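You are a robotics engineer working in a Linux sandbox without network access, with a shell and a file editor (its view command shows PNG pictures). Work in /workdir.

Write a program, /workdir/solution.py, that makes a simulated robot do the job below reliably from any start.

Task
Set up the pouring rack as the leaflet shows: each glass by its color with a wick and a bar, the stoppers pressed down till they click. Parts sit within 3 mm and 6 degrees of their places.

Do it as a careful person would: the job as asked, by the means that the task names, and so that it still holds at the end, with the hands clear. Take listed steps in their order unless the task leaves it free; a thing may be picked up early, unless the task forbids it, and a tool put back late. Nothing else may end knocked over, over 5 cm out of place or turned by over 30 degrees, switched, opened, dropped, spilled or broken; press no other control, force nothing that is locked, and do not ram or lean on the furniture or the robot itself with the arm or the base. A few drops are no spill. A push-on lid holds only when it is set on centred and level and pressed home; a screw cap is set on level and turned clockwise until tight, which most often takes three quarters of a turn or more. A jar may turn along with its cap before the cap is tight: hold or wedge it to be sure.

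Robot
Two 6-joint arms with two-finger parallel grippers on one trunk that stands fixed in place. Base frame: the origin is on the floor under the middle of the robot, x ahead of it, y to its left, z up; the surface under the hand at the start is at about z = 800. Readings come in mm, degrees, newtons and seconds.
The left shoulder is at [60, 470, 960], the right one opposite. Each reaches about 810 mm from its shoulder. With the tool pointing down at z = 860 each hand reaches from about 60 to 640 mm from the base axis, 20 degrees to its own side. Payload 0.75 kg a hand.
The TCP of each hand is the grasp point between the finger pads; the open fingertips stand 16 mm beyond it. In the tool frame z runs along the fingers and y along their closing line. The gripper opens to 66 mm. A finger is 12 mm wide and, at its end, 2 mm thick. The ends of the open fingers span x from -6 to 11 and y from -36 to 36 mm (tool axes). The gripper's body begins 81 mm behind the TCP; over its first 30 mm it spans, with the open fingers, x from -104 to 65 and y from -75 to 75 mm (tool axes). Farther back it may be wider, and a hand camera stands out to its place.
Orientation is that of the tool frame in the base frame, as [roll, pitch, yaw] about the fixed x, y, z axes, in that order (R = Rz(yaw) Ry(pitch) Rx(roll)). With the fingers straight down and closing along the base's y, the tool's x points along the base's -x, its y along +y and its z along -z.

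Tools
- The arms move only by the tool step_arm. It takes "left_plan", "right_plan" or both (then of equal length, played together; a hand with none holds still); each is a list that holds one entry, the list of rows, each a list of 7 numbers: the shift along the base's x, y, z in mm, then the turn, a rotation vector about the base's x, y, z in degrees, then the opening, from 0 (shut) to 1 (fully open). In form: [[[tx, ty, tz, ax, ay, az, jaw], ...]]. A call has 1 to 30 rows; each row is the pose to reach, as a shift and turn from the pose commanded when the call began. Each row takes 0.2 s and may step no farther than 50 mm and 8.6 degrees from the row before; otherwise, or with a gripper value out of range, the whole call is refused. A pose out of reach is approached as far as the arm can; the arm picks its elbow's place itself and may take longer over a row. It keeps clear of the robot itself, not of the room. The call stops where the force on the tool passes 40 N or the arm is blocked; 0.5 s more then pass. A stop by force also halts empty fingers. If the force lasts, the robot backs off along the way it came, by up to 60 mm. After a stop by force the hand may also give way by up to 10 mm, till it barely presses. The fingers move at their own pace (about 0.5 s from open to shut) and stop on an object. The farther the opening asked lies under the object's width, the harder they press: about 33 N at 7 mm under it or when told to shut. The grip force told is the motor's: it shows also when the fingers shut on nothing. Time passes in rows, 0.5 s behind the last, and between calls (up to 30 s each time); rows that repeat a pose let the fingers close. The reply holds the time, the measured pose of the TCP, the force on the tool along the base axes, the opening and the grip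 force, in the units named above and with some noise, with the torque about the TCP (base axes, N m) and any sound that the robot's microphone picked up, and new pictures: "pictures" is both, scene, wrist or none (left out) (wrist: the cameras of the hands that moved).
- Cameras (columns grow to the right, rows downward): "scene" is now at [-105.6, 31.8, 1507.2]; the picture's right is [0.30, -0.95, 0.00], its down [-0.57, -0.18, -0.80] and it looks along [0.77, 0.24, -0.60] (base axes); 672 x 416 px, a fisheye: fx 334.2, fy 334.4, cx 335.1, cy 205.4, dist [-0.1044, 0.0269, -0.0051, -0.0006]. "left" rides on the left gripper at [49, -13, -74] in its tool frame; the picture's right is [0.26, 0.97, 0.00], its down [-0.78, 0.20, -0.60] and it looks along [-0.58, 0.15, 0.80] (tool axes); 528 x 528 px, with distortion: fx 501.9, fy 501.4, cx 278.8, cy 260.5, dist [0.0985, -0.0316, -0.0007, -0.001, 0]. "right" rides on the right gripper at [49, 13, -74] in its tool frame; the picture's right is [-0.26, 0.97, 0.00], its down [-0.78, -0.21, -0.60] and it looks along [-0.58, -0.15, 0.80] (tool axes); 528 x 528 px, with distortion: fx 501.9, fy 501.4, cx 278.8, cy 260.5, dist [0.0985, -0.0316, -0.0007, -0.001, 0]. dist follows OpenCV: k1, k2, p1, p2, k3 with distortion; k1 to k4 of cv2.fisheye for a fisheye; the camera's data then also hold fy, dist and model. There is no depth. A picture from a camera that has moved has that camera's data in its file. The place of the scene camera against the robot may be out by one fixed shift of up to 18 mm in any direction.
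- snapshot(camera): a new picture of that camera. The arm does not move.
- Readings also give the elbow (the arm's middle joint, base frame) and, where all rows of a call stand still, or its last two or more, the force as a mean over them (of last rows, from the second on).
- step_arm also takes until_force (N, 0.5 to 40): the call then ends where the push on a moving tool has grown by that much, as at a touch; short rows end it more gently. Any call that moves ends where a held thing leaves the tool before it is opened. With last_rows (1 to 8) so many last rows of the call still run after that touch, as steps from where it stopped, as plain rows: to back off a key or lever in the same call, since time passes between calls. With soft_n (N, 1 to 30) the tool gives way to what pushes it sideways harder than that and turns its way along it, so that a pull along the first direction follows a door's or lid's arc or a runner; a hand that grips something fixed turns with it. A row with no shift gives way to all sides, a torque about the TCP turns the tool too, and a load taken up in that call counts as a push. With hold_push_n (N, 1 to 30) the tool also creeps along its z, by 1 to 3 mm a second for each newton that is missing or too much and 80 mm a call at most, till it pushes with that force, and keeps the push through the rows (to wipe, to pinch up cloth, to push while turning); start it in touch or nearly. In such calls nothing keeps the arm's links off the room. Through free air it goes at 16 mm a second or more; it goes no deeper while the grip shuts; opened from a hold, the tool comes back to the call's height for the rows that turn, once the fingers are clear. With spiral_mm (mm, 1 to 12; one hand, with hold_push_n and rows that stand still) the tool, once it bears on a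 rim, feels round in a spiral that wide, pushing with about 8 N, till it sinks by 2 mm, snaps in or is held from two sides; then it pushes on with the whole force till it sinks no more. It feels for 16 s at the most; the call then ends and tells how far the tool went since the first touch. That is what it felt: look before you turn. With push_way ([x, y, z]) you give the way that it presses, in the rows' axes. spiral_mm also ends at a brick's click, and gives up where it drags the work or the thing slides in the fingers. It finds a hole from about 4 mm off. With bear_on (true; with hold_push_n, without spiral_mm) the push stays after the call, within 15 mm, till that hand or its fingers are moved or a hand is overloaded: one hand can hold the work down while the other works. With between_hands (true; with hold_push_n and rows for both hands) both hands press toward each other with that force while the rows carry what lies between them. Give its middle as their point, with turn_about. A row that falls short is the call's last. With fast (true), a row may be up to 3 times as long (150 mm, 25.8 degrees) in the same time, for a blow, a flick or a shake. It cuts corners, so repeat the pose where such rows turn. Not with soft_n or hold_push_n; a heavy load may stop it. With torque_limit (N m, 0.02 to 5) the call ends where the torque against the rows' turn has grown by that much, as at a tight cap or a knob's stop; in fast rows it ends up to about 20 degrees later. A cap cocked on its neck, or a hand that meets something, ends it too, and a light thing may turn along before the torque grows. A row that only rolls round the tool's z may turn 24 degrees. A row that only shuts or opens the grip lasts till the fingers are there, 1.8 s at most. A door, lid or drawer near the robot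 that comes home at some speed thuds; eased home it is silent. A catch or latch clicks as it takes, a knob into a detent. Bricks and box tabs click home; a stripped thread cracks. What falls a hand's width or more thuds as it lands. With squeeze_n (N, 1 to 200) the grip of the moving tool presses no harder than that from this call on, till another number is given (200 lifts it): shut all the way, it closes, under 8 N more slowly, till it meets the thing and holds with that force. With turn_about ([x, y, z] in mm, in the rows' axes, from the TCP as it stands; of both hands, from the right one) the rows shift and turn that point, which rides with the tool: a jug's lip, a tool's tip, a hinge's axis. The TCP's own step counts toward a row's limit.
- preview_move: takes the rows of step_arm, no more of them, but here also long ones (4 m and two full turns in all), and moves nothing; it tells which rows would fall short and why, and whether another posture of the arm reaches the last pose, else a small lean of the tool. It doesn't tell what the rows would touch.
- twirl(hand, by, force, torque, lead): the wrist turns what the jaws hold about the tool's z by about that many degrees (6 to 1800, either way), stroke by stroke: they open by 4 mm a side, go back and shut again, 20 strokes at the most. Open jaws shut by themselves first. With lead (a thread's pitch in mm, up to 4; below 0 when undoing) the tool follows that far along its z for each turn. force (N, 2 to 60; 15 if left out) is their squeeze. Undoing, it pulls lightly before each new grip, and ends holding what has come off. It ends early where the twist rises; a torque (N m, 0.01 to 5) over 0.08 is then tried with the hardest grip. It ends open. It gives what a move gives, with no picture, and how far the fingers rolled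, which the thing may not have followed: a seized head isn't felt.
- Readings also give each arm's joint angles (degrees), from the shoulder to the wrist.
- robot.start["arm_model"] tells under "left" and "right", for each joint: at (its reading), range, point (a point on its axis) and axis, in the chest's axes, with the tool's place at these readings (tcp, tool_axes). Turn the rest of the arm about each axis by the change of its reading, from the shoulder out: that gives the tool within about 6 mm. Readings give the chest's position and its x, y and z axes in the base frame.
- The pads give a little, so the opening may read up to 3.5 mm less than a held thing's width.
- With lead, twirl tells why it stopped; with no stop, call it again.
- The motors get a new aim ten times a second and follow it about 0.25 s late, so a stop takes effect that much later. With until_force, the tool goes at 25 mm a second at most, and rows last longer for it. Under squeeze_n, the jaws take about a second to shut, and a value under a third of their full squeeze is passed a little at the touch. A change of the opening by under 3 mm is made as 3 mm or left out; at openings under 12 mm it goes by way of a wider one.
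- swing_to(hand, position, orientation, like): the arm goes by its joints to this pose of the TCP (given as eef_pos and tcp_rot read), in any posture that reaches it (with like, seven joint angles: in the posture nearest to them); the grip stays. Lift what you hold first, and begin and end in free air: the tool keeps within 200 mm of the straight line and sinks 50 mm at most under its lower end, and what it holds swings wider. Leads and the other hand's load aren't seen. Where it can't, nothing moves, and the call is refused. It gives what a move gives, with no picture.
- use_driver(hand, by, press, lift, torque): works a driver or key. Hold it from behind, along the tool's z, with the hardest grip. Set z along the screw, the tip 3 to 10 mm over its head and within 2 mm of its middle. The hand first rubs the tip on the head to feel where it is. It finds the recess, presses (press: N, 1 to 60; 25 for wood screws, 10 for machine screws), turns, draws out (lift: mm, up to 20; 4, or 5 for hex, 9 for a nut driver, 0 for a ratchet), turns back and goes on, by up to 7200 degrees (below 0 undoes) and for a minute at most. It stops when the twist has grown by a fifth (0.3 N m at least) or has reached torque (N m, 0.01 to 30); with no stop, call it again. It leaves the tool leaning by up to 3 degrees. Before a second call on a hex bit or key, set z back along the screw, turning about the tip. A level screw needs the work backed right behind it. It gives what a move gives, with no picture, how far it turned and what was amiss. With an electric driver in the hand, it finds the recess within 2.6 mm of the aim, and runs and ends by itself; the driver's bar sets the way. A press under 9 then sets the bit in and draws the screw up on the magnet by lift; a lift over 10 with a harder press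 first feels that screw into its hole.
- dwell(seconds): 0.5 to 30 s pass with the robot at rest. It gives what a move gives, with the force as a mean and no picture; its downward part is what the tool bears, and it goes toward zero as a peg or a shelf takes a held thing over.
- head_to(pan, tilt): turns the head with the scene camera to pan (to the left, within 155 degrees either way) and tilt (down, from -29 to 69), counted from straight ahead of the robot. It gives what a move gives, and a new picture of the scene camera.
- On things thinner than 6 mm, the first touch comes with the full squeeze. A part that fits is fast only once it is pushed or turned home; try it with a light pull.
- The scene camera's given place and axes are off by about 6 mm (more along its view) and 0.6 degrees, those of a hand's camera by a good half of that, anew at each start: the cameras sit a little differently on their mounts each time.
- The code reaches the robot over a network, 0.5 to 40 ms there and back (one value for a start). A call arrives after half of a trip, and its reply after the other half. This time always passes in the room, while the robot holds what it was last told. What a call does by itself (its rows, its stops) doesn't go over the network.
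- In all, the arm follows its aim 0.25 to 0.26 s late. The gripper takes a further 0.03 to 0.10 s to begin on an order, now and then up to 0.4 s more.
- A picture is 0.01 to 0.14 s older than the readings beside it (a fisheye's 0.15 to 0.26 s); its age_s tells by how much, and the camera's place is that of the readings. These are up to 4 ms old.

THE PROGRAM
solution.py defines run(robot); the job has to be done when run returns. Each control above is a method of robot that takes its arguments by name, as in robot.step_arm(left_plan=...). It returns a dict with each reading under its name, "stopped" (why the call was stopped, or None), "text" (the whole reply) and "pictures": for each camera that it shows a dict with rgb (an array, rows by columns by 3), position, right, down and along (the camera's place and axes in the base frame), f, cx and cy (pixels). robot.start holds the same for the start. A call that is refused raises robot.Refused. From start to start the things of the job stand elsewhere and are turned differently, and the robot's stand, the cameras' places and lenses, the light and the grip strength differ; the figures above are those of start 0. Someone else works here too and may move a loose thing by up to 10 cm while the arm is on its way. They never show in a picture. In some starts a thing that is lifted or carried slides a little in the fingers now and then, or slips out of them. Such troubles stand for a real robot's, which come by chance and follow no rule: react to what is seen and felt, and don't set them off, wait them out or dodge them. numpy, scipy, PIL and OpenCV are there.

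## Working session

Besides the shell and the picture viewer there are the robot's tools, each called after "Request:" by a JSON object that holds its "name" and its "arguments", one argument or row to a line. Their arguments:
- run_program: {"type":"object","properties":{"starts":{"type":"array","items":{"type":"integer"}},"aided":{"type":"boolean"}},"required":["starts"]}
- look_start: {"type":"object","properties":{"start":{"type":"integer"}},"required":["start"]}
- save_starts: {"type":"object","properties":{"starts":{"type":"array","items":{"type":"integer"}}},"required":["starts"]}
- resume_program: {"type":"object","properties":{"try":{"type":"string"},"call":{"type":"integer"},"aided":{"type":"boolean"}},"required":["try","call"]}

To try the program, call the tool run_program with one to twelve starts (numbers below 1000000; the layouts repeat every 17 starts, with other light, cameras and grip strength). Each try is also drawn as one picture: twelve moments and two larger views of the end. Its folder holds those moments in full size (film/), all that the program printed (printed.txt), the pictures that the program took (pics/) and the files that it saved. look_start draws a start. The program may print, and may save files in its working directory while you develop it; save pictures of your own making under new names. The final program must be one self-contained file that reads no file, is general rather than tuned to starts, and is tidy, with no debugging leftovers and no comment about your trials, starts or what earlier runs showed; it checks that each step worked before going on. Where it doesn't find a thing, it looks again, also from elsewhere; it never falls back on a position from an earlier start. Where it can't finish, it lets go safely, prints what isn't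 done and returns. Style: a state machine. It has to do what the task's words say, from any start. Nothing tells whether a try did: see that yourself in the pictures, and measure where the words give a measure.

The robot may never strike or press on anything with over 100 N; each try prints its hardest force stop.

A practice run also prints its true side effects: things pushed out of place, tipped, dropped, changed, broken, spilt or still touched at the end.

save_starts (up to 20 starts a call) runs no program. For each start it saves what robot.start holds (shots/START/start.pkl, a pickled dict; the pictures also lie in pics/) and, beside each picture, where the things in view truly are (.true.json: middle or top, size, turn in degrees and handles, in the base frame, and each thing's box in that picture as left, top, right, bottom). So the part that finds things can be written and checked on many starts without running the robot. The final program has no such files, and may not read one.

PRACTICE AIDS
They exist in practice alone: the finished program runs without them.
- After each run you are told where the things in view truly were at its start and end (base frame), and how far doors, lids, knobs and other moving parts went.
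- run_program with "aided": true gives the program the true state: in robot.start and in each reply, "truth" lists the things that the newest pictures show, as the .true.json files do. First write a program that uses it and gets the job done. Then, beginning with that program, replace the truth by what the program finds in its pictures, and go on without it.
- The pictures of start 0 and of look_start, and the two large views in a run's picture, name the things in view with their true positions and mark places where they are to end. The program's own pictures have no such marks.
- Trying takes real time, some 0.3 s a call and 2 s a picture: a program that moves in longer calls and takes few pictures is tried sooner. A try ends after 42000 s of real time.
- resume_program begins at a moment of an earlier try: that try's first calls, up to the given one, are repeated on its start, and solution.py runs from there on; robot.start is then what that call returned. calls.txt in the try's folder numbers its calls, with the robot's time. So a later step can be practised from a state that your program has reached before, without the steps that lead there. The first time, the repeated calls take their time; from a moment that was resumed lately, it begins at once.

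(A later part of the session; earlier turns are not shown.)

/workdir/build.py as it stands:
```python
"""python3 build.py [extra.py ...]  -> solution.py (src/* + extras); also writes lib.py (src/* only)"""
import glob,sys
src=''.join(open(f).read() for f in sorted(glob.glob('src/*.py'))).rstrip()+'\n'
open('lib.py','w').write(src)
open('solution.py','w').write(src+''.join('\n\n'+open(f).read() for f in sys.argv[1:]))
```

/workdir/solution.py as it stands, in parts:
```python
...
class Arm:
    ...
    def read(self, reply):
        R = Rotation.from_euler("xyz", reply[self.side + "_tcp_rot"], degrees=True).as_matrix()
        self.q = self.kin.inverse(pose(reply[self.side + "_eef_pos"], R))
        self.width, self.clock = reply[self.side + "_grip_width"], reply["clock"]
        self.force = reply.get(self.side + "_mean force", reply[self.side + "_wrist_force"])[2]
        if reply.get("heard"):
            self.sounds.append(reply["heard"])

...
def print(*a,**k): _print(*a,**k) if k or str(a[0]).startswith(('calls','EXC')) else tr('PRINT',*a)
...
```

```bash
cd /workdir && cat src/50_bench.py && diff -ru tmp/src_040 src | head -400
```

```text
# ------------------------------------------------------------------------------------- the bench

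class Part:
    """A part where it was last seen, the seat that it is meant for and the place that it fills, if any."""

    def __init__(self, kind, T):
        self.kind, self.shape, self.pose = kind, kind.shape, T
        self.colour = self.seat = self.place = None
        self.held = False

    @property
    def centre(self):
        return apply(self.pose, self.shape.centre)

    def __str__(self):
        return f"{self.seat + ' ' if self.seat else ''}{self.kind.name}"


class Place:
    """Where a part belongs, in the rack's frame, and the place that it rests on."""

    def __init__(self, kind, seat, height, below=None):
        self.kind, self.seat, self.below = kind, seat, below
        self.local = upright([*SEATS.get(seat, (0, 0)), RACK_FLOOR + height], 90)
        self.part = self.move = self.above = None
        if below:
            below.above = self

    @property
    def pinned(self):
        """Whether it is a bar's, and the stopper above has clicked."""
        return self.kind is BAR and self.above.part

    def fill(self, move):
        self.part, self.move, move.part.place = move.part, move, self

    def vacate(self):
        if self.part:
            self.part.place, self.part = None, None

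    def under(self, kind):
        """The place of that kind in its seat, at or below it."""
        return self if self.kind is kind else self.below.under(kind)

    def __str__(self):
        return f"{self.kind.name} of the {self.seat} seat" if self.seat else self.kind.name


def leaflet_steps():
    """The places that each of the leaflet's steps fills."""
    steps, below = [], {}
    for kind, height in ((GLASS, 0), (WICK, GLASS_FLOOR), (BAR, RIM - BAR_FEET),
                         (STOPPER, RIM - BAR_FEET + BAR_HEIGHT)):
        below = {seat: Place(kind, seat, height, below.get(seat)) for seat in SEATS}
        steps.append(list(below.values()))
    return steps + [[Place(MARKER, None, 0)]]


class Bench:
    """What is known to stand on the table."""

    def __init__(self):
        self.rack = self.leaflet = None
        self.mats, self.parts, self.lost, self.let_downs, self.shunned = [], [], [], [], []
        self.written_off = Counter()

    @property
    def holder(self):
        """The block on the right mat that has a hole for the marker."""
        return self.mats[1] @ HOLDER_ON_MAT

    def in_holder(self, T):
        return norm((T - self.holder)[:2, 3]) < 12

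    def holder_free(self):
        above = self.holder[None, :3, 3] + 20 * Z
        return not any(map(self.in_holder, self.shunned)) and all(
            part.kind is MARKER or part.shape.distance(apply(inv(part.pose), above))[0] > 12 for part in self.loose())

    def missing(self):
        """How many parts of each kind are still to be found."""
        known = Counter(part.kind for part in self.parts)
        return Counter({kind: kind.count for kind in KINDS}) - known - self.written_off

    def loose(self):
        return [part for part in self.parts if not part.place and not part.held]

    def lose(self, part):
        self.parts.remove(part)
        self.lost.append(part)

    def phantom(self, kind, T):
        """Whether such a part has twice seemed to be there and was not to be had."""
        return sum(other is kind and norm((where - T)[:3, 3]) < 15 for other, where in self.let_downs) > 1

    def in_front(self, points):
        """Which points lie over the table, and not beside or behind the leaflet."""
        beyond = BACKGROUND.distance(apply(inv(self.leaflet), points)) < -5
        corner = np.mean(self.mats, 0)[0, 3] - 135, self.mats[1][1, 3] - 260
        return ~beyond & (points[:, :2] > corner).all(1)

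    def on_rack(self, part):
        return self.level(apply(part.pose, part.shape.skin)).max() == TABLE + RACK_TOP

    def solids(self, *but):
        """The shapes, with poses, that may hide something."""
        things = [(part.shape, part.pose) for part in self.parts if part not in but and not part.held]
        if self.rack is not None and RACK not in but:
            things.append((RACK, self.rack))
        return things + [(HOLDER, self.holder)] if self.mats and HOLDER not in but else things

    def obstacles(self, *but):
        things = [(UNSEEN if self.missing() else TABLETOP, pose(TABLE * Z)), *self.solids(*but)]
        things += [(BERTH, part.pose) for part in self.loose()
                   if part.kind is MARKER and part not in but and tilt(part.pose) < 10]
        return things + [(MAT, mat) for mat in self.mats] + [(BACKGROUND, self.leaflet)] * (self.leaflet is not None)

    def level(self, points):
        """The height of the table, mat or rack under some points."""
        points = points * [1, 1, 0] + (TABLE + 4) * Z
        slabs = [(RACK, self.rack, RACK_TOP), *((MAT, mat, MAT_THICKNESS) for mat in self.mats)]
        return TABLE + np.max([top * (shape.distance(apply(inv(T), points)) < 0) for shape, T, top in slabs], 0)

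    def rested(self, part):
        """The pose to grip a part at: not sunk in what it rests on, and if it lies and is round, with y level."""
        skin, lying = apply(part.pose, part.shape.skin), part.kind.round and 10 < tilt(part.pose) < 170
        sunk = np.clip((self.level(skin) - skin[:, 2]).max() - 0.6, 0, 4) * (not self.on_rack(part))
        return shifted(part.pose, sunk * Z) @ upright(np.zeros(3), heading(part.pose[2, :2]) * lying)

    def free_spots(self, part):
        """Flat spots on and between the mats, and the room round each."""
        corners = np.vstack([apply(mat, MAT.solids[0].corners) for mat in self.mats])
        spots = np.mgrid[200:650:10, -700:700:10, TABLE + 4:TABLE + 5].reshape(3, -1).T
        spots = spots[Hull(corners + (corners - corners.mean(0)) * [0, 0, 9]).distance(spots) < -22]
        spots[:, 2] = self.level(spots)
        radius = norm(part.shape.skin[:, :2], axis=1).max()
        rim = about(Z, np.arange(0, 360, 30))[..., 0] * (radius + 8)
        spots = spots[(self.level((spots[:, None] + rim).reshape(-1, 3)).reshape(-1, 12) == spots[:, 2:]).all(1)]
        room = np.min([shape.distance(apply(inv(T), spots + 10 * Z)) for shape, T in self.solids(part)], 0) - radius
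        free = (room > 14) & (spots[:, 2] < TABLE + RACK_TOP)
        for T in self.shunned:
            free &= norm(spots - T[:3, 3], axis=1) > 45
        return spots[free], room[free]


def crowding(tools, bodies, things):
    """How close some shapes on the tool come to the things at each tool pose; infinite where it is too close.

    Each body is a shape, its pose in the tool frame and the least gap that it needs.
    """
    costs, poses = np.zeros(tools.shape[:-2]).ravel(), tools.reshape(-1, 4, 4)
    for (shape, T, least), (other, where) in itertools.product(bodies, things):
        left = np.flatnonzero(np.isfinite(costs))
        room = (shape.gap(inv(where) @ poses[left] @ T, other, least + 15) - least) / 3.5
        costs[left] += np.where(room < 0, np.inf, 2 * np.exp(-abs(room)) - 2 * np.exp(-15 / 3.5))
    return costs.reshape(tools.shape[:-2])
diff -ru tmp/src_040/25_parts.py src/25_parts.py
--- tmp/src_040/25_parts.py	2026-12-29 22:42:08.848403223 +0000
+++ src/25_parts.py	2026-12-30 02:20:01.573104017 +0000
@@ -17,7 +17,7 @@
              [ring(np.r_[at, RACK_TOP], 8, 2.5) for at in DOTS.values()], spacing=4)
 MAT = Shape([block((-102.5, 102.5), (-160, 160), (0, MAT_THICKNESS))], spacing=7)
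 HOLDER = Shape([block((-15, 15), (-15, 15), (0, 12))], [Taper(1, 6, 12, 6)])
-HOLDER_ON_MAT = pose([56, -125, MAT_THICKNESS])
+HOLDER_ON_MAT, IN_HOLDER = pose([55.2, -125.3, MAT_THICKNESS]), pose(Z)
 LEAFLET = Shape([Hull([(x + back, y, z) for x, z in ((0, 5), (148.5, 262)) for y in (-210, 210) for back in (0, 1)])],
                 spacing=12)
 
@@ -142,12 +142,13 @@
     tint=lambda red, green, blue: red > 1.6 * green)
 MARKER = Kind(
     "marker", 1, Shape([Taper(0, 5, 77, 5), block((-16.8, 16.8), (-5.9, 5.9), (75.7, 98.8))], spacing=1.8),
-    180, [(89.3, 0, 0)],
+    180, [(89.3, 0, 0), (0, 81, 0)],
     [Grip(MARKER_HEAD, 12, lean, 11.8, 34, fault)
      for lean, fault in ((-30, 5), (-15, 1), (-8, 0), (0, 0), (8, 1.5), (20, 7), (35, 9), (52, 12))]
     + [Grip(MARKER_HEAD, 12, lean, 33.6, 56, fault, 90)
        for lean, fault in ((-30, 5), (-15, 1), (-8, 0), (0, 0), (12, 0), (19, 0.5), (24, 2), (35, 8))]
-    + [Grip((0, 0, 84), depth, lean, 33.6, 48, 8 - depth, 90) for lean in (-52, 42, 52, 90) for depth in (1, -2)],
+    + [Grip((0, 0, 84), depth, lean, 33.6, 48, 8 - depth, 90) for lean in (-52, 42, 52, 90) for depth in (1, -2)]
+    + [Grip(MARKER_HEAD, 6, lean, 11.8, 24, 14) for lean in (-81, -55, 81, 110)],
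     start=14, entry=14, leeway=1.1,
     swatch=[(x, 0, 90) for x in (-9, 0, 9)], tint=lambda red, green, blue: (red < 1.5 * blue) & (blue < 133))
 KINDS = (GLASS, BAR, STOPPER, MARKER, WICK)
diff -ru tmp/src_040/50_bench.py src/50_bench.py
--- tmp/src_040/50_bench.py	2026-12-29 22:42:08.848435353 +0000
+++ src/50_bench.py	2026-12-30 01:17:46.549673852 +0000
@@ -63,9 +63,22 @@
 
     def __init__(self):
         self.rack = self.leaflet = None
-        self.mats, self.parts, self.lost, self.let_downs, self.uneven = [], [], [], [], []
+        self.mats, self.parts, self.lost, self.let_downs, self.shunned = [], [], [], [], []
         self.written_off = Counter()
 
+    @property
+    def holder(self):
+        """The block on the right mat that has a hole for the marker."""
+        return self.mats[1] @ HOLDER_ON_MAT
+
+    def in_holder(self, T):
+        return norm((T - self.holder)[:2, 3]) < 12
+
+    def holder_free(self):
+        above = self.holder[None, :3, 3] + 20 * Z
+        return not any(map(self.in_holder, self.shunned)) and all(
+            part.kind is MARKER or part.shape.distance(apply(inv(part.pose), above))[0] > 12 for part in self.loose())
+
     def missing(self):
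         """How many parts of each kind are still to be found."""
         known = Counter(part.kind for part in self.parts)
@@ -96,7 +109,7 @@
         things = [(part.shape, part.pose) for part in self.parts if part not in but and not part.held]
         if self.rack is not None and RACK not in but:
             things.append((RACK, self.rack))
-        return things + [(HOLDER, mat @ HOLDER_ON_MAT) for mat in self.mats[1:]]
+        return things + [(HOLDER, self.holder)] if self.mats and HOLDER not in but else things
 
     def obstacles(self, *but):
         things = [(UNSEEN if self.missing() else TABLETOP, pose(TABLE * Z)), *self.solids(*but)]
@@ -127,8 +140,8 @@
         spots = spots[(self.level((spots[:, None] + rim).reshape(-1, 3)).reshape(-1, 12) == spots[:, 2:]).all(1)]
         room = np.min([shape.distance(apply(inv(T), spots + 10 * Z)) for shape, T in self.solids(part)], 0) - radius
         free = (room > 14) & (spots[:, 2] < TABLE + RACK_TOP)
-        for spot in self.uneven:
-            free &= norm(spots - spot, axis=1) > 45
+        for T in self.shunned:
+            free &= norm(spots - T[:3, 3], axis=1) > 45
         return spots[free], room[free]
 
 
diff -ru tmp/src_040/55_find.py src/55_find.py
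--- tmp/src_040/55_find.py	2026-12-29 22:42:08.848486543 +0000
+++ src/55_find.py	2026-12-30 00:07:47.515515701 +0000
@@ -114,7 +114,7 @@
     guesses = [(T, unsure(kind, T, 3, 5, 5))]
     if kind is GLASS:
         guesses.append((T, unsure(kind, T, 3, 12, 5, RIM * Z)))
-    if kind is WICK and bench.on_rack(Part(kind, T)):
+    if kind is WICK and bench.on_rack(Part(kind, T)) or kind is MARKER and bench.in_holder(T):
         guesses.append((T, unsure(kind, T, 3, 12, 5, 0 * Z)))
     fit = best(guesses)
     for tilts, lean in (((0, 90, 180), 3), ((0, 90, 180), 3), ((35, 65, 120, 148), 9)) * (kind is STOPPER):
diff -ru tmp/src_040/60_plan.py src/60_plan.py
--- tmp/src_040/60_plan.py	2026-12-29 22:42:08.848449713 +0000
+++ src/60_plan.py	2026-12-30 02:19:10.810714799 +0000
@@ -58,7 +58,9 @@
         return self.table(part, self.bench.rack @ place.local).min(1) + faults
 
     def relays(self, part):
-        """Poses to put a part down at on its way: first those that both arms reach, then roomy ones."""
+        """Poses to put a part down at on its way: the marker's holder, spots that both arms reach, roomy ones."""
+        if part.kind is MARKER and self.bench.holder_free():
+            yield from self.bench.holder @ IN_HOLDER @ upright(np.zeros(3), MARKER.yaws(np.eye(4), 45))
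         spots, room = self.bench.free_spots(part)
         reach = np.array([norm((spots - arm.kin.shoulder)[:, :2], axis=1) for arm in self.arms])
         near = reach[np.argmin([norm(part.centre - arm.kin.shoulder) for arm in self.arms])]
@@ -69,11 +71,17 @@
                 for rest in part.kind.rests if tilt(part.pose) > 25 else part.kind.rests[:1]:
                     yield from upright(spot, part.kind.yaws(rest, 45)) @ rest
 
+    def hazard(self, part, T):
+        """What speaks against each grip for leaving a part at T. On a flat top the marker may tip as it is let go."""
+        if part.kind is not MARKER or tilt(T) > 25:
+            return np.zeros(len(part.kind.grips))
+        return np.array([grip.fault / 3 for grip in MARKER.grips]) + 6 * (not self.bench.in_holder(T))
+
     def first_move(self, part, source, place, target):
         """The first move on a part's cheapest way to a place, given the costs at both ends; by relays if need be."""
         stops = [(self.bench.rack @ place.local, place, target, 0.0)]
         if (source.min(1) + target).min() > self.RELAY + 3:
-            relays = [(T, self.table(part, T).min(1)) for T in self.relays(part)]
+            relays = [(T, self.table(part, T).min(1) + self.hazard(part, T)) for T in self.relays(part)]
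             for _ in range(2):
                 onward = np.min([costs + rest for _, _, costs, rest in stops], 0)
                 stops += [(T, None, costs, (costs + onward).min() + self.RELAY) for T, costs in relays]
@@ -98,8 +106,8 @@
     def aside(self, part):
         """A move that takes a part out of the way."""
         source = self.source(part)
-        for T in reversed(list(self.relays(part))):
-            totals = source + self.table(part, T).min(1)[:, None]
+        for T in sorted(reversed(list(self.relays(part))), key=lambda T: self.hazard(part, T).min()):
+            totals = source + self.table(part, T).min(1)[:, None] + self.hazard(part, T)
             arm, turn, grip = np.unravel_index(totals.argmin(), totals.shape)
             if np.isfinite(totals.min()) and norm(T[:3, 3] - part.pose[:3, 3]) > 50:
                 return Move(self.arms[arm], part, part.kind.grips[grip], part.kind.turns[turn], T, None)
diff -ru tmp/src_040/70_job.py src/70_job.py
--- tmp/src_040/70_job.py	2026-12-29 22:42:08.848465153 +0000
+++ src/70_job.py	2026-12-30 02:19:10.811003979 +0000
@@ -249,7 +249,7 @@
         self.travel(shifted(T, 40 * Z))
         if views := showing([arm.look()], part.shape, part.pose, things, 0.3):
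             fit = Fit(part.shape, part.pose, unsure(part.kind, part.pose, 1.5, 1, 2), views, things)
-            if fit.matched < 0.3 or norm((fit.pose - part.pose)[:2, 3]) > 4:
+            if fit.matched < 0.3 or norm((fit.pose @ inv(part.pose) @ T - T)[:2, 3]) > 4:
                 self.bench.lose(part)
                 return self.choose
         tips = apply(T, FINGERTIPS)
@@ -276,16 +276,16 @@
         return self.carry
 
     def carry(self):
-        """Takes the part to above its place, and measures that anew by the rack or by the seat's glass."""
+        """Takes the part to above its place, and measures that anew by the seat's glass, the rack or the holder."""
         arm, move, bench = self.arm, self.move, self.bench
         kind, place = arm.part.kind, move.place
         if (T := self.planner.like_turn(move, move.to)) is None:
             return self.put_down
         move.to = T
-        if not place:
+        if not place and not bench.in_holder(T):
             return self.insert
         around, self.doubted = shifted(T @ inv(arm.hold), kind.start * Z), place
-        if place.below:
+        if place and place.below:
             glass = place.under(GLASS).part
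             points = ring(RIM * Z, 25, 8)[:, :3]
             if kind is not WICK:
@@ -295,12 +295,14 @@
                 raise Trouble(f"the {glass} is not seen in the rack")
             move.to[:3, 3] = apply(glass.pose, (place.local[2, 3] - RACK_FLOOR) * Z)
         else:
-            points = ring((RACK_TOP - RACK_FLOOR) * Z, 25 if place.seat else 6, 2)[:, :3]
-            views = self.look_at(apply(T, points), around, RACK)
-            fit = Fit(RACK, bench.rack, doubt([2, 2, 1, 0.1, 0.1, 0.5]), views, bench.solids(RACK))
-            if fit.matched < 0.45:
+            host, where, local = (RACK, bench.rack, place.local) if place else (HOLDER, bench.holder, IN_HOLDER)
+            points = ring((RACK_TOP - RACK_FLOOR) * Z, 25 if kind is GLASS else 6, 2)[:, :3]
+            views = self.look_at(apply(T, points), around, host)
+            fit = Fit(host, where, doubt([2, 2, 1, 0.1, 0.1, 0.5]), views, bench.solids(host))
+            if fit.matched > 0.45:
+                move.to[:3, 3] = (fit.pose @ local)[:3, 3]
+            elif place:
                 raise Trouble("the rack is not seen")
-            move.to[:3, 3] = (fit.pose @ place.local)[:3, 3]
         if kind.mouth is not None and not self.refit(place.under(WICK).part, views, 1, 1.5):
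             raise Trouble(f"the {place.under(WICK)} is not seen")
         self.doubted = None
@@ -368,8 +370,6 @@
         if self.left() > 2.5:
             arm.look()
         if self.left() > (3.5 if move.place and kind in (GLASS, BAR) else 6.5):
-            if not move.place:
-                self.bench.uneven.append(move.to[:3, 3])
             raise Trouble(f"the {arm.part} stops {self.left():.0f} mm above its place")
         return self.release
 
@@ -430,13 +430,17 @@
         return self.choose
 
     def put_down(self):
-        """Finds a free spot for the part in the hand, so that it can be gripped anew."""
+        """Notes that the move has failed, and finds a free spot for the part, so that it can be gripped anew."""
         arm, move = self.arm, self.move
+        if move.place:
+            self.planner.setbacks[move.place, arm, move.grip] += 3
+        else:
+            self.bench.shunned.append(move.to)
         arm.part.pose = arm.tool @ arm.hold
         for T in self.planner.relays(arm.part):
             if (T := self.planner.like_turn(move, T)) is not None:
                 move.to, move.place = T, None
-                return self.insert
+                return self.carry
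         return self.let_go
 
     def let_go(self):
@@ -472,7 +476,6 @@
             if move.attempts < 4 and (move.place or self.failed != self.seat):
                 arm.look()
                 return self.carry
-            self.planner.setbacks[move.place, arm, move.grip] += 3
             return self.put_down
         if self.failed == self.release and move.place:
             return self.verify
```

```bash
cd /workdir && export OMP_NUM_THREADS=1 OPENBLAS_NUM_THREADS=1 && python3 build.py && cp solution.py tmp/final_050.py && awk 'length>120{print FILENAME": "FNR}' solution.py; python3 - <<'E'
import ast,re
s=open('solution.py').read()
t=ast.parse(s)
names=[]
for n in ast.walk(t):
    if isinstance(n,(ast.FunctionDef,ast.ClassDef)): names.append(n.name)
for n in t.body:
    if isinstance(n,ast.Assign):
        for x in ast.walk(n.targets[0]):
            if isinstance(x,ast.Name): names.append(x.id)
for n in set(names):
    if len(re.findall(r'\b'+n+r'\b',s))<2: print('unused',n)
print(len(s.splitlines()))
E
python3 -m pyflakes solution.py 2>&1 | head; python3 build.py rec.py dev.py; cat tmp/judge.py | head -60
```

```text
1981
python3.13: No module named pyflakes
"""judge.py RUNS (aided): the whole job against the last true states"""
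from st import *
HEIGHT={'glass':849,'wick':871,'bar':882,'stopper':896,'marker':865.5}
for run in sys.argv[1:]:
    L=load(run); last={}; rack=rack0=None; bad=[]; snaps=0; worst={}
    for i,(n,kw,r,t) in enumerate(L):
        snaps+=r.get('heard')=='snap'
        if r.get('heard') not in (None,'','snap'): bad.append(f"heard {r['heard']}@{i}")
        for x in r.get('truth',[]):
            if x['name']=='pouring rack': rack=x; rack0=rack0 or x
        if rack is None: continue
        T=upright(rack['centre'],rack['yaw']+90)
        for x in r.get('truth',[]):
            k=x['name'].split()[-1]
            if k not in KIND: continue
            p=apply(inv(T),np.array([x['centre']]))[0]; s=tuple(int(v) for v in np.sign(p[:2])*48*(k!='marker'))
            if norm(p[:2]-s)<12: last[k,s]=(norm(p[:2]-s),x['centre'][2]-HEIGHT[k],x['tilt'],wrap(x['yaw']-rack['yaw'],180),x['name'].split()[0],i)
    for k in HEIGHT:
        for seat,s in (SEATS if k!='marker' else {'':(0,0)}).items():
            if (k,s) not in last: bad.append(f'no {seat} {k}'); continue
            e,h,tl,yaw,name,i=last[k,s]; worst[k]=max(worst.get(k,0),np.hypot(e,h))
            if np.hypot(e,h)>3 or tl>6 or k in('bar','marker') and abs(yaw)>6: bad.append(f'{seat} {k} {e:.1f} h{h} t{tl} y{yaw}')
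            if k=='glass' and name!=seat: bad.append(f'{name} in {seat}')
            if i<len(L)-40: bad.append(f'({seat} {k} last seen @{i})')
    print(run.split('/')[-1],'snaps',snaps,'rack moved %.0f'%norm(np.subtract(rack['centre'],rack0['centre'])),' '.join(f'{k[0]}{v:.1f}' for k,v in worst.items()),'OK' if not bad else bad)
```

```bash
cd /workdir && cat src/60_plan.py; cat dev.py; cat rec.py
```

```text
# ---------------------------------------------------------------------------------- planning

class Move:
    """One carry: an arm takes a part by a grip and sets it down at a pose, which may be a place in the rack."""

    def __init__(self, arm, part, grip, turn, to, place):
        self.arm, self.part, self.grip, self.turn, self.to, self.place = arm, part, grip, turn, to, place
        self.attempts = 0


class Planner:
    """Chooses grips, ways and viewpoints that are within the arms' reach and clear of the things."""

    RELAY, MOST_DARING = 2.5, 3

    def __init__(self, bench, arms):
        self.bench, self.arms = bench, arms
        self.setbacks, self.daring = Counter(), 0

    def rate(self, arm, part, T, holds, grip):
        """The cost of having the part at T, for each of its like turns and each of some tool poses in its frame.

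        The more `daring` it is, the nearer the hand may come to other things.
        """
        tools = (T @ part.kind.turns)[:, None] @ holds
        q = arm.cal.joints(tools)
        slant = arm.kin.way_down(q) * 18
        costs = np.maximum(arm.strain(q), arm.strain(arm.cal.joints(shifted(tools, slant + 45 * Z))))
        things, left, care = self.bench.obstacles(part), np.isfinite(costs), 1 - self.daring / self.MOST_DARING
        costs[left] += 0.2 * crowding(tools[left], [(fingers(round(grip.width)), np.eye(4), 0.3 * care)], things)
        bodies = [(HAND, np.eye(4), 4 + 3 * care), (fingers(round(grip.opening)), np.eye(4), 1.2 * care)]
        for share, height in ((0, 0), (1, 0), (0.3, 0), (0.6, 0), (1, 25), (0, 35)):
            left = np.isfinite(costs)
            passed = shifted(tools, share * slant + height * Z)[left]
            costs[left] += 0.28 * crowding(passed, bodies, [(part.shape, T), *things])
            costs[left] += 0.28 * crowding(passed, [(knuckles(round(grip.opening)), np.eye(4), 4 * care)], things)
        return costs

    def table(self, part, T):
        """The costs of having the part at T, by arm, like turn and grip."""
        grips = part.kind.grips
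        costs = np.zeros((len(self.arms), len(part.kind.turns), len(grips)))
        for opening in {grip.opening for grip in grips}:
            which = [i for i, grip in enumerate(grips) if grip.opening == opening]
            for row, arm in zip(costs, self.arms):
                row[:, which] = self.rate(arm, part, T, np.array([grips[i].pose for i in which]), grips[which[0]])
        return costs

    def source(self, part):
        part.pose = self.bench.rested(part)
        risks = [[grip.risk + self.setbacks[part, arm, grip] for grip in part.kind.grips] for arm in self.arms]
        return self.table(part, part.pose) + np.array(risks)[:, None]

    def target(self, part, place):
        faults = [[grip.fault + self.setbacks[place, arm, grip] for grip in part.kind.grips] for arm in self.arms]
        return self.table(part, self.bench.rack @ place.local).min(1) + faults

    def relays(self, part):
        """Poses to put a part down at on its way: the marker's holder, spots that both arms reach, roomy ones."""
        if part.kind is MARKER and self.bench.holder_free():
            yield from self.bench.holder @ IN_HOLDER @ upright(np.zeros(3), MARKER.yaws(np.eye(4), 45))
        spots, room = self.bench.free_spots(part)
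        reach = np.array([norm((spots - arm.kin.shoulder)[:, :2], axis=1) for arm in self.arms])
        near = reach[np.argmin([norm(part.centre - arm.kin.shoulder) for arm in self.arms])]
        for costs in (reach.max(0) - np.minimum(room, 50), abs(near - 430) / 3 - np.minimum(room, 110)):
            for _ in range(min(4, len(spots))):
                spot = spots[costs.argmin()]
                costs = costs + 1e3 * (norm(spots - spot, axis=1) < 35)
                for rest in part.kind.rests if tilt(part.pose) > 25 else part.kind.rests[:1]:
                    yield from upright(spot, part.kind.yaws(rest, 45)) @ rest

    def hazard(self, part, T):
        """What speaks against each grip for leaving a part at T. On a flat top the marker may tip as it is let go."""
        if part.kind is not MARKER or tilt(T) > 25:
            return np.zeros(len(part.kind.grips))
        return np.array([grip.fault / 3 for grip in MARKER.grips]) + 6 * (not self.bench.in_holder(T))

    def first_move(self, part, source, place, target):
        """The first move on a part's cheapest way to a place, given the costs at both ends; by relays if need be."""
        stops = [(self.bench.rack @ place.local, place, target, 0.0)]
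        if (source.min(1) + target).min() > self.RELAY + 3:
            relays = [(T, self.table(part, T).min(1) + self.hazard(part, T)) for T in self.relays(part)]
            for _ in range(2):
                onward = np.min([costs + rest for _, _, costs, rest in stops], 0)
                stops += [(T, None, costs, (costs + onward).min() + self.RELAY) for T, costs in relays]
        totals = np.array([source + costs[:, None] + rest for _, _, costs, rest in stops])
        stop, arm, turn, grip = np.unravel_index(totals.argmin(), totals.shape)
        if np.isfinite(totals.min()):
            return Move(self.arms[arm], part, part.kind.grips[grip], part.kind.turns[turn], *stops[stop][:2])

    def next_move(self, parts, places):
        """A move toward filling one of the places with one of the parts; the hardest places come first."""
        sources = [self.source(part) for part in parts]
        targets = [self.target(parts[0], place) for place in places]
        costs = np.array([[min((source.min(1) + target).min(), 2 * self.RELAY + source.min() + target.min(), 50)
                           if part.seat in (None, place.seat) else 1e3 for target, place in zip(targets, places)]
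                          for source, part in zip(sources, parts)])
        pairs = zip(*linear_sum_assignment(costs))
        for i, j in sorted(pairs, key=lambda pair: sources[pair[0]].min() - 0.5 * min(targets[pair[1]].min(), 9)):
            if move := self.first_move(parts[i], sources[i], places[j], targets[j]):
                parts[i].seat = parts[i].seat or places[j].seat
                return move

    def aside(self, part):
        """A move that takes a part out of the way."""
        source = self.source(part)
        for T in sorted(reversed(list(self.relays(part))), key=lambda T: self.hazard(part, T).min()):
            totals = source + self.table(part, T).min(1)[:, None] + self.hazard(part, T)
            arm, turn, grip = np.unravel_index(totals.argmin(), totals.shape)
            if np.isfinite(totals.min()) and norm(T[:3, 3] - part.pose[:3, 3]) > 50:
                return Move(self.arms[arm], part, part.kind.grips[grip], part.kind.turns[turn], T, None)

    def clearing(self, parts, places):
        """A move that takes aside the part that keeps all of some parts from their places."""
        centres = np.array([part.centre for part in parts])
        for other in sorted(self.bench.loose(), key=lambda other: norm(other.centre - centres, axis=1).min()):
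            other.held = True
            helps = other not in parts and self.next_move(parts, places)
            other.held = False
            if helps and (move := self.aside(other)):
                return move

    def like_turn(self, move, T):
        """Of the poses like T, the best one at which to set down the part as it is held; or None."""
        costs = self.rate(move.arm, move.part, T, inv(move.arm.hold)[None], move.grip)[:, 0]
        return T @ move.part.kind.turns[costs.argmin()] if np.isfinite(costs.min()) else None

    def bodies(self, arm, least):
        shapes = [(HAND, np.eye(4)), (fingers(round(arm.width)), np.eye(4)), *arm.load]
        return [(shape, T, least) for shape, T in shapes]

    def unease(self, arm, tools, least):
        """The cost of tool poses in free air."""
        costs = arm.strain(arm.cal.joints(tools))
        left = np.isfinite(costs)
        costs[left] += 0.5 * crowding(tools[left], self.bodies(arm, least), self.bench.obstacles())
        return costs

    def way(self, arm, T):
        """Joint readings that lead straight up, over the things and straight down to a tool pose; or None."""
        things, heights = self.bench.obstacles(), np.array([0, 30, 60, 100, 150, 210.0])
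        ups, downs = (np.array([end, *arm.raised(end, heights[1:])]) for end in (arm.tool, T))
        for i, j in sorted(np.ndindex(len(ups), len(downs)), key=lambda pair: heights[list(pair)].sum()):
            start, end = arm.cal.joints(ups[i]), arm.cal.joints(downs[j])
            tools = arm.cal.tool(np.linspace(start, end, int(abs(end - start).max() / 1.5) + 2))
            far = np.min([norm(tools[:, :3, 3] - stop[:3, 3], axis=1) for stop in (arm.tool, T)], 0) > 70
            if all(np.isfinite(crowding(poses, self.bodies(arm, least), things)).all()
                   for poses, least in ((tools[far], 24), (tools[~far], 8))):
                return [*arm.straight(*ups[:i + 1], step=16), *arm.swing(start, end),
                        *arm.straight(*downs[j::-1], step=16)]

    def vantages(self, arm, around, points, things):
        """Two tool poses above `around` that show some points well, from different sides; the nearer one last."""
        offsets = np.mgrid[-44:45:22, -44:45:22, 25:126:25].reshape(3, -1).T
        tools = shifted(around, offsets)
        costs = self.unease(arm, tools, 9) + norm(offsets, axis=1) / 45
        tools, costs = tools[np.isfinite(costs)], costs[np.isfinite(costs)]
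        if len(tools) < 2:
            return []
        cameras, points = tools @ arm.cal.mount(), points[::len(points) // 50 + 1]
        shown = Lens(arm.picture, arm.riders).shows(cameras, points, things, border=25).mean(1)
        costs += 6 * (1 - shown / max(shown.max(), 0.01))
        sights = unit(cameras[:, :3, 3] - points.mean(0))
        parallax = np.degrees(norm(sights[:, None] - sights, axis=-1))
        pairs = 1.3 * costs + costs[:, None] + 4 * np.exp(-(parallax / 13) ** 2)
        return tools[list(np.unravel_index(pairs.argmin(), pairs.shape))]

    def outlooks(self, arm, aim, distances, leans):
        """Tool poses that have a point in the upper, free half of the picture; their postures and costs."""
        distance, lean, azimuth = np.array(list(itertools.product(distances, leans, range(0, 360, 15)))).T
        R, camera = pointing(azimuth, lean), arm.cal.mount()
        tools = pose(aim - np.einsum("nij,nj->ni", R, apply(camera, np.outer(distance, [0, -0.17, 1]))), R)
        costs = self.unease(arm, tools, 20)
        left = np.isfinite(costs)
        return tools[left], arm.cal.joints(tools[left]), costs[left]

    def rack_views(self, arm, count):
        """Postures, as unlike as may be, from which the arm sees the rack; in a handy order."""
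        aim = self.bench.rack[:3, 3] + RACK_TOP * Z
        _, q, costs = self.outlooks(arm, aim, (210, 250, 300), (-20, -5, 10, 25, 40))
        q, chosen = q[costs < max(2, np.median(costs))], [arm.q]
        for _ in range(count):
            chosen.append(q[norm((q[:, None] - chosen) / [1, 1, 1, 1.3, 1, 3], axis=-1).min(1).argmax()])
        return in_order(arm, chosen[1:])

    def tour(self, arm, spots, distance):
        """Tool poses from which all that stands on these spots is seen three times."""
        aims = spots[np.linspace(0, len(spots) - 1, 14).astype(int)]
        outlooks = [self.outlooks(arm, aim, (distance, distance + 50), (0, 18, 35)) for aim in aims]
        tools, q, costs = map(np.concatenate, zip(*outlooks))
        cameras, points = tools @ arm.cal.mount(), np.vstack([spots, spots + 90 * Z])
        shown = Lens(arm.picture, arm.riders).shows(cameras, points, border=25)
        shown &= norm(points - cameras[:, None, :3, 3], axis=-1) < distance + 100
        shown = shown.reshape(len(q), 2, -1)
        shown = np.c_[shown[:, 0], shown.all(1)]
        wanted, chosen = np.full(len(points), 3), []
        while len(q) and len(chosen) < 14:
            gains = shown @ np.maximum(wanted, 0) ** 2 / (1 + 0.15 * costs)
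            best = gains.argmax()
            if gains[best] < 0.06 * len(points):
                break
            chosen.append(q[best])
            wanted -= shown[best]
            shown[norm(cameras[:, :3, 3] - cameras[best, :3, 3], axis=1) < 50] = False
        return [arm.cal.tool(posture) for posture in in_order(arm, chosen)]


def in_order(arm, postures):
    """The postures, each followed by the nearest of those left."""
    ordered, left = [arm.q], list(postures)
    while left:
        ordered.append(left.pop(np.argmin([(abs(q - ordered[-1]) / arm.PACE).max() for q in left])))
    return np.array(ordered[1:])
REPLAY=None
import time,builtins
TRACE=open('trace.txt','w')
def tr(*a): print(*a,file=TRACE,flush=True)
def f1(v): return '['+' '.join('%.1f'%x for x in np.ravel(v))+']'
_look=Arm.look
def look(self):
    n=len(self.robot.log); tk=self.taken
    try: return _look(self)
    finally:
        self.robot.log[n][2].update(cam=self.tool@self.cal.mount(),tool=self.tool,width=self.width,hold=self.hold,held=self.part and self.part.kind.name)
        if self.part: tr('   hold@%d'%n,f1(untwist(self.hold@JOB.move.grip.pose)),'w',self.width,'SLIDE' if self.taken is not tk else '')
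Arm.look=look
_fit=Fit.__init__
NAMES={id(HOLDER):'holder',id(RACK):'rack',id(MAT):'mat',id(LEAFLET):'leaflet',**{id(k.shape):k.name for k in KINDS}}
def fit(self,shape,guess,prior,views,things=(),**k):
    _fit(self,shape,guess,prior,views,things,**k); R=JOB.robot
    if R.tag not in('overview','calibrate','survey','search') and not k:
        d=np.r_[apply(self.pose,shape.centre[None])[0]-apply(guess,shape.centre[None])[0],rotvec(self.pose[:3,:3]@guess[:3,:3].T)]
        tr('     fit',NAMES[id(shape)],len(views),'%.2f/%.2f'%(self.matched,self.worst),f1(d))
        R.log[-1][2].setdefault('fits',[]).append((NAMES[id(shape)],self.pose,self.matched))
Fit.__init__=fit
_ci=Arm.close_in
def close_in(self,point,target,R,height):
    _ci(self,point,target,R,height); tr('   close_in off',f1(self.off(point,target)),'rot',f1(rotvec(self.tool[:3,:3]@R.T)),'F',self.force,'q',self.q.round())
Arm.close_in=close_in
_cmd=Arm.command
def command(self,rows,rest=2,**how):
    try: _cmd(self,rows,rest,**how)
    finally:
        r=self.robot.log[-1][2]; r.update(tool=self.tool,side=self.side)
        if how: tr('   cmd@%d'%(len(self.robot.log)-1),'spiral F',self.force)
        if r.get('heard'): tr('   cmd@%d'%(len(self.robot.log)-1),r.get('heard'),'F',self.force)
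Arm.command=command
_low=Arm.lower
def lower(self,point,target,**k):
    F=self.force; _low(self,point,target,**k); tr('   lower off',f1(self.off(point,target)),'dF %.1f'%(self.force-F))
Arm.lower=lower
_add=Calibration.add
def add(self,q,known,seen,cov):
    self.errs=getattr(self,'errs',[])+[norm(untwist(inv(known)@self.tool(q)@self.mount()@seen)[:3])]
    _add(self,q,known,seen,cov)
Calibration.add=add
def traced(name):
    f=getattr(Job,name)
    def g(self):
        self.robot.tag=name; t=time.process_time(); n=len(self.robot.log); m=self.move
        tr(f'{name}@{n-1}',*([m.part,m.arm.side,'w%.0f lean'%m.grip.width,round(np.degrees(np.arctan2(m.grip.pose[2,0],-m.grip.pose[2,2]))),'from',m.part.centre.round(),'tilt',tilt(m.part.pose).round(),'to',m.place or m.to[:3,3].round()] if name=='locate' else []))
        try: return f(self)
        except Trouble as e: tr('TROUBLE',name,len(self.robot.log)-1,e); raise
        except Exception as e:
            import traceback; tr('TROUBLE EXC',name,traceback.format_exc()); print('EXC',traceback.format_exc()[-600:]); raise
        finally:
            self.robot.log[-1][2]['bench']=dict(rack=self.bench.rack,mats=list(self.bench.mats),leaflet=self.bench.leaflet,parts=[(p.kind.name,p.pose,p.seat) for p in self.bench.parts if not p.held],placed=[bool(p.place) for p in self.bench.parts if not p.held])
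            self.robot.log[-1][2]['cal']={a.side:a.cal.params for a in self.arms}
            if name=='calibrate': tr('  ',*[f1(getattr(a.cal,'errs',[])) for a in self.arms])
            if time.process_time()-t>8: tr('   cpu %.0f'%(time.process_time()-t))
    g.__name__=name
    setattr(Job,name,g)
for name in 'overview calibrate survey choose locate pick carry thread slide insert probe seat release verify inspect recover search audit finish put_down let_go'.split():
    if hasattr(Job,name): traced(name)
def run(robot):
    global JOB
    R=Rec(robot,REPLAY); JOB=Job(R)
    try: JOB.run()
    finally:
        R.save(); import resource; print('calls',len(R.log),'cpu %.0f'%time.process_time(),'MB',resource.getrusage(0).ru_maxrss>>10)
import pickle,glob,json
class Rec:
    """dev: records all replies; replays those of an earlier run up to a call"""
    def __init__(s,robot,replay=None):
        s.robot=robot; s.start=robot.start; s.Refused=robot.Refused; s.tag=''; s.old=[]
        if replay:
            d=f'/workdir/runs/{replay[0]}'; s.old=pickle.load(open(d+'/log.pkl','rb'))[:replay[1]+1]; s.start=s.old[0][2]
            s.index=[(json.load(open(j)),j[:-4]+'png') for j in glob.glob(d+'/pics/*.json') if 'true' not in j]
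        s.log=[('start',{},dict(s.start),'')]
    def full(s,p):
        return p if 'rgb' in p else {**p,'rgb':cv2.imread([f for j,f in s.index if j['position']==list(p['position']) and j.get('age_s')==p.get('age_s')][0])[...,::-1].copy()}
    def __getattr__(s,name):
        def call(**kw):
            if len(s.log)<len(s.old):
                n,_,r,_=s.old[len(s.log)]; assert n==name,(len(s.log),n,name)
                r={**r,'pictures':{k:s.full(p) for k,p in r.get('pictures',{}).items()}}
            else: r=getattr(s.robot,name)(**kw)
            lean={k:{**{a:b for a,b in p.items() if a!='rgb'},'jpg':1} for k,p in r.get('pictures',{}).items()}
            s.log.append((name,kw,{**r,'pictures':lean},s.tag)); return r
        return call
    def save(s): pickle.dump(s.log,open('log.pkl','wb'))
np.set_printoptions(suppress=True,linewidth=200,precision=2)
```

Request:
{"name": "run_program", "arguments": {
  "starts": [170],
  "aided": true
}}

```text
start 170: the program ran to its end; ended at 1466 s after 929 calls; force stops 0; side effects: none; picture: runs/050_start170/film.png
truly, at the start (base frame, mm): pouring rack middle [412.0, 20.0, 814.0], turned -94.0 degrees; pink votive glass middle [501.0, 218.0, 841.0], turned -75.0 degrees; votive wick middle [371.0, 444.0, 857.0], turned -89.0 degrees; wick bar middle [448.0, -131.0, 811.0], turned -94.0 degrees; teal votive glass middle [503.0, 462.0, 841.0], turned 114.0 degrees; votive wick middle [372.0, 366.0, 857.0], turned -89.0 degrees; wick bar middle [475.0, -205.0, 814.0], turned 0.0 degrees; yellow votive glass middle [468.0, 289.0, 841.0], turned -89.0 degrees; votive wick middle [373.0, 288.0, 857.0], turned -89.0 degrees; wick bar middle [530.0, -283.0, 814.0], turned -95.0 degrees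; purple votive glass middle [501.0, 365.0, 841.0], turned -116.0 degrees; votive wick middle [374.0, 210.0, 857.0], turned -89.0 degrees; wick bar middle [489.0, -362.0, 814.0], turned -18.0 degrees; scent marker middle [411.0, -228.0, 857.0], turned 51.0 degrees; wick stopper middle [394.0, -164.0, 815.0], turned 47.0 degrees; wick stopper middle [362.0, -270.0, 815.0], turned -132.0 degrees
truly, at the end (base frame, mm): pouring rack middle [412.0, 20.0, 814.0], turned -94.0 degrees; pink votive glass middle [462.0, 65.0, 849.0], turned -94.0 degrees; votive wick middle [361.0, -26.0, 871.0], turned -18.0 degrees; wick bar middle [361.0, -25.0, 882.0], turned -94.0 degrees; teal votive glass middle [456.0, -32.0, 849.0], turned 126.0 degrees; wick bar middle [462.0, 66.0, 882.0], turned -94.0 degrees; yellow votive glass middle [367.0, 72.0, 849.0], turned 27.0 degrees; votive wick middle [367.0, 72.0, 871.0], turned 42.0 degrees; wick bar middle [367.0, 72.0, 882.0], turned -94.0 degrees; purple votive glass middle [361.0, -25.0, 849.0], turned -150.0 degrees; wick bar middle [456.0, -31.0, 882.0], turned 86.0 degrees; scent marker middle [412.0, 21.0, 866.0], turned -94.0 degrees; glass board middle [423.0, 328.0, 804.0], turned -89.0 degrees; bar board middle [429.0, -270.0, 810.0], turned -90.0 degrees
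The rack is set up.
calls 930 cpu 102 MB 196
```

```bash
cd /workdir/tmp && export OMP_NUM_THREADS=1 OPENBLAS_NUM_THREADS=1 && python3 judge.py 050_start170; grep -E "^locate" ../runs/050_start170/trace.txt | tail -4
```

```text
050_start170 snaps 4 rack moved 0 g1.3 w1.5 b1.9 s1.5 m1.1 ['(teal stopper last seen @825)']
locate@709 pink stopper right w16 lean 35 from [ 378. -165.  815.] tilt 1.0 to stopper of the pink seat
locate@767 purple stopper right w16 lean 12 from [ 299. -325.  807.] tilt 1.0 to stopper of the purple seat
locate@821 marker right w12 lean -15 from [ 396. -228.  857.] tilt 0.0 to marker
locate@853 marker right w34 lean 24 from [ 469. -395.  857.] tilt 1.0 to marker
```

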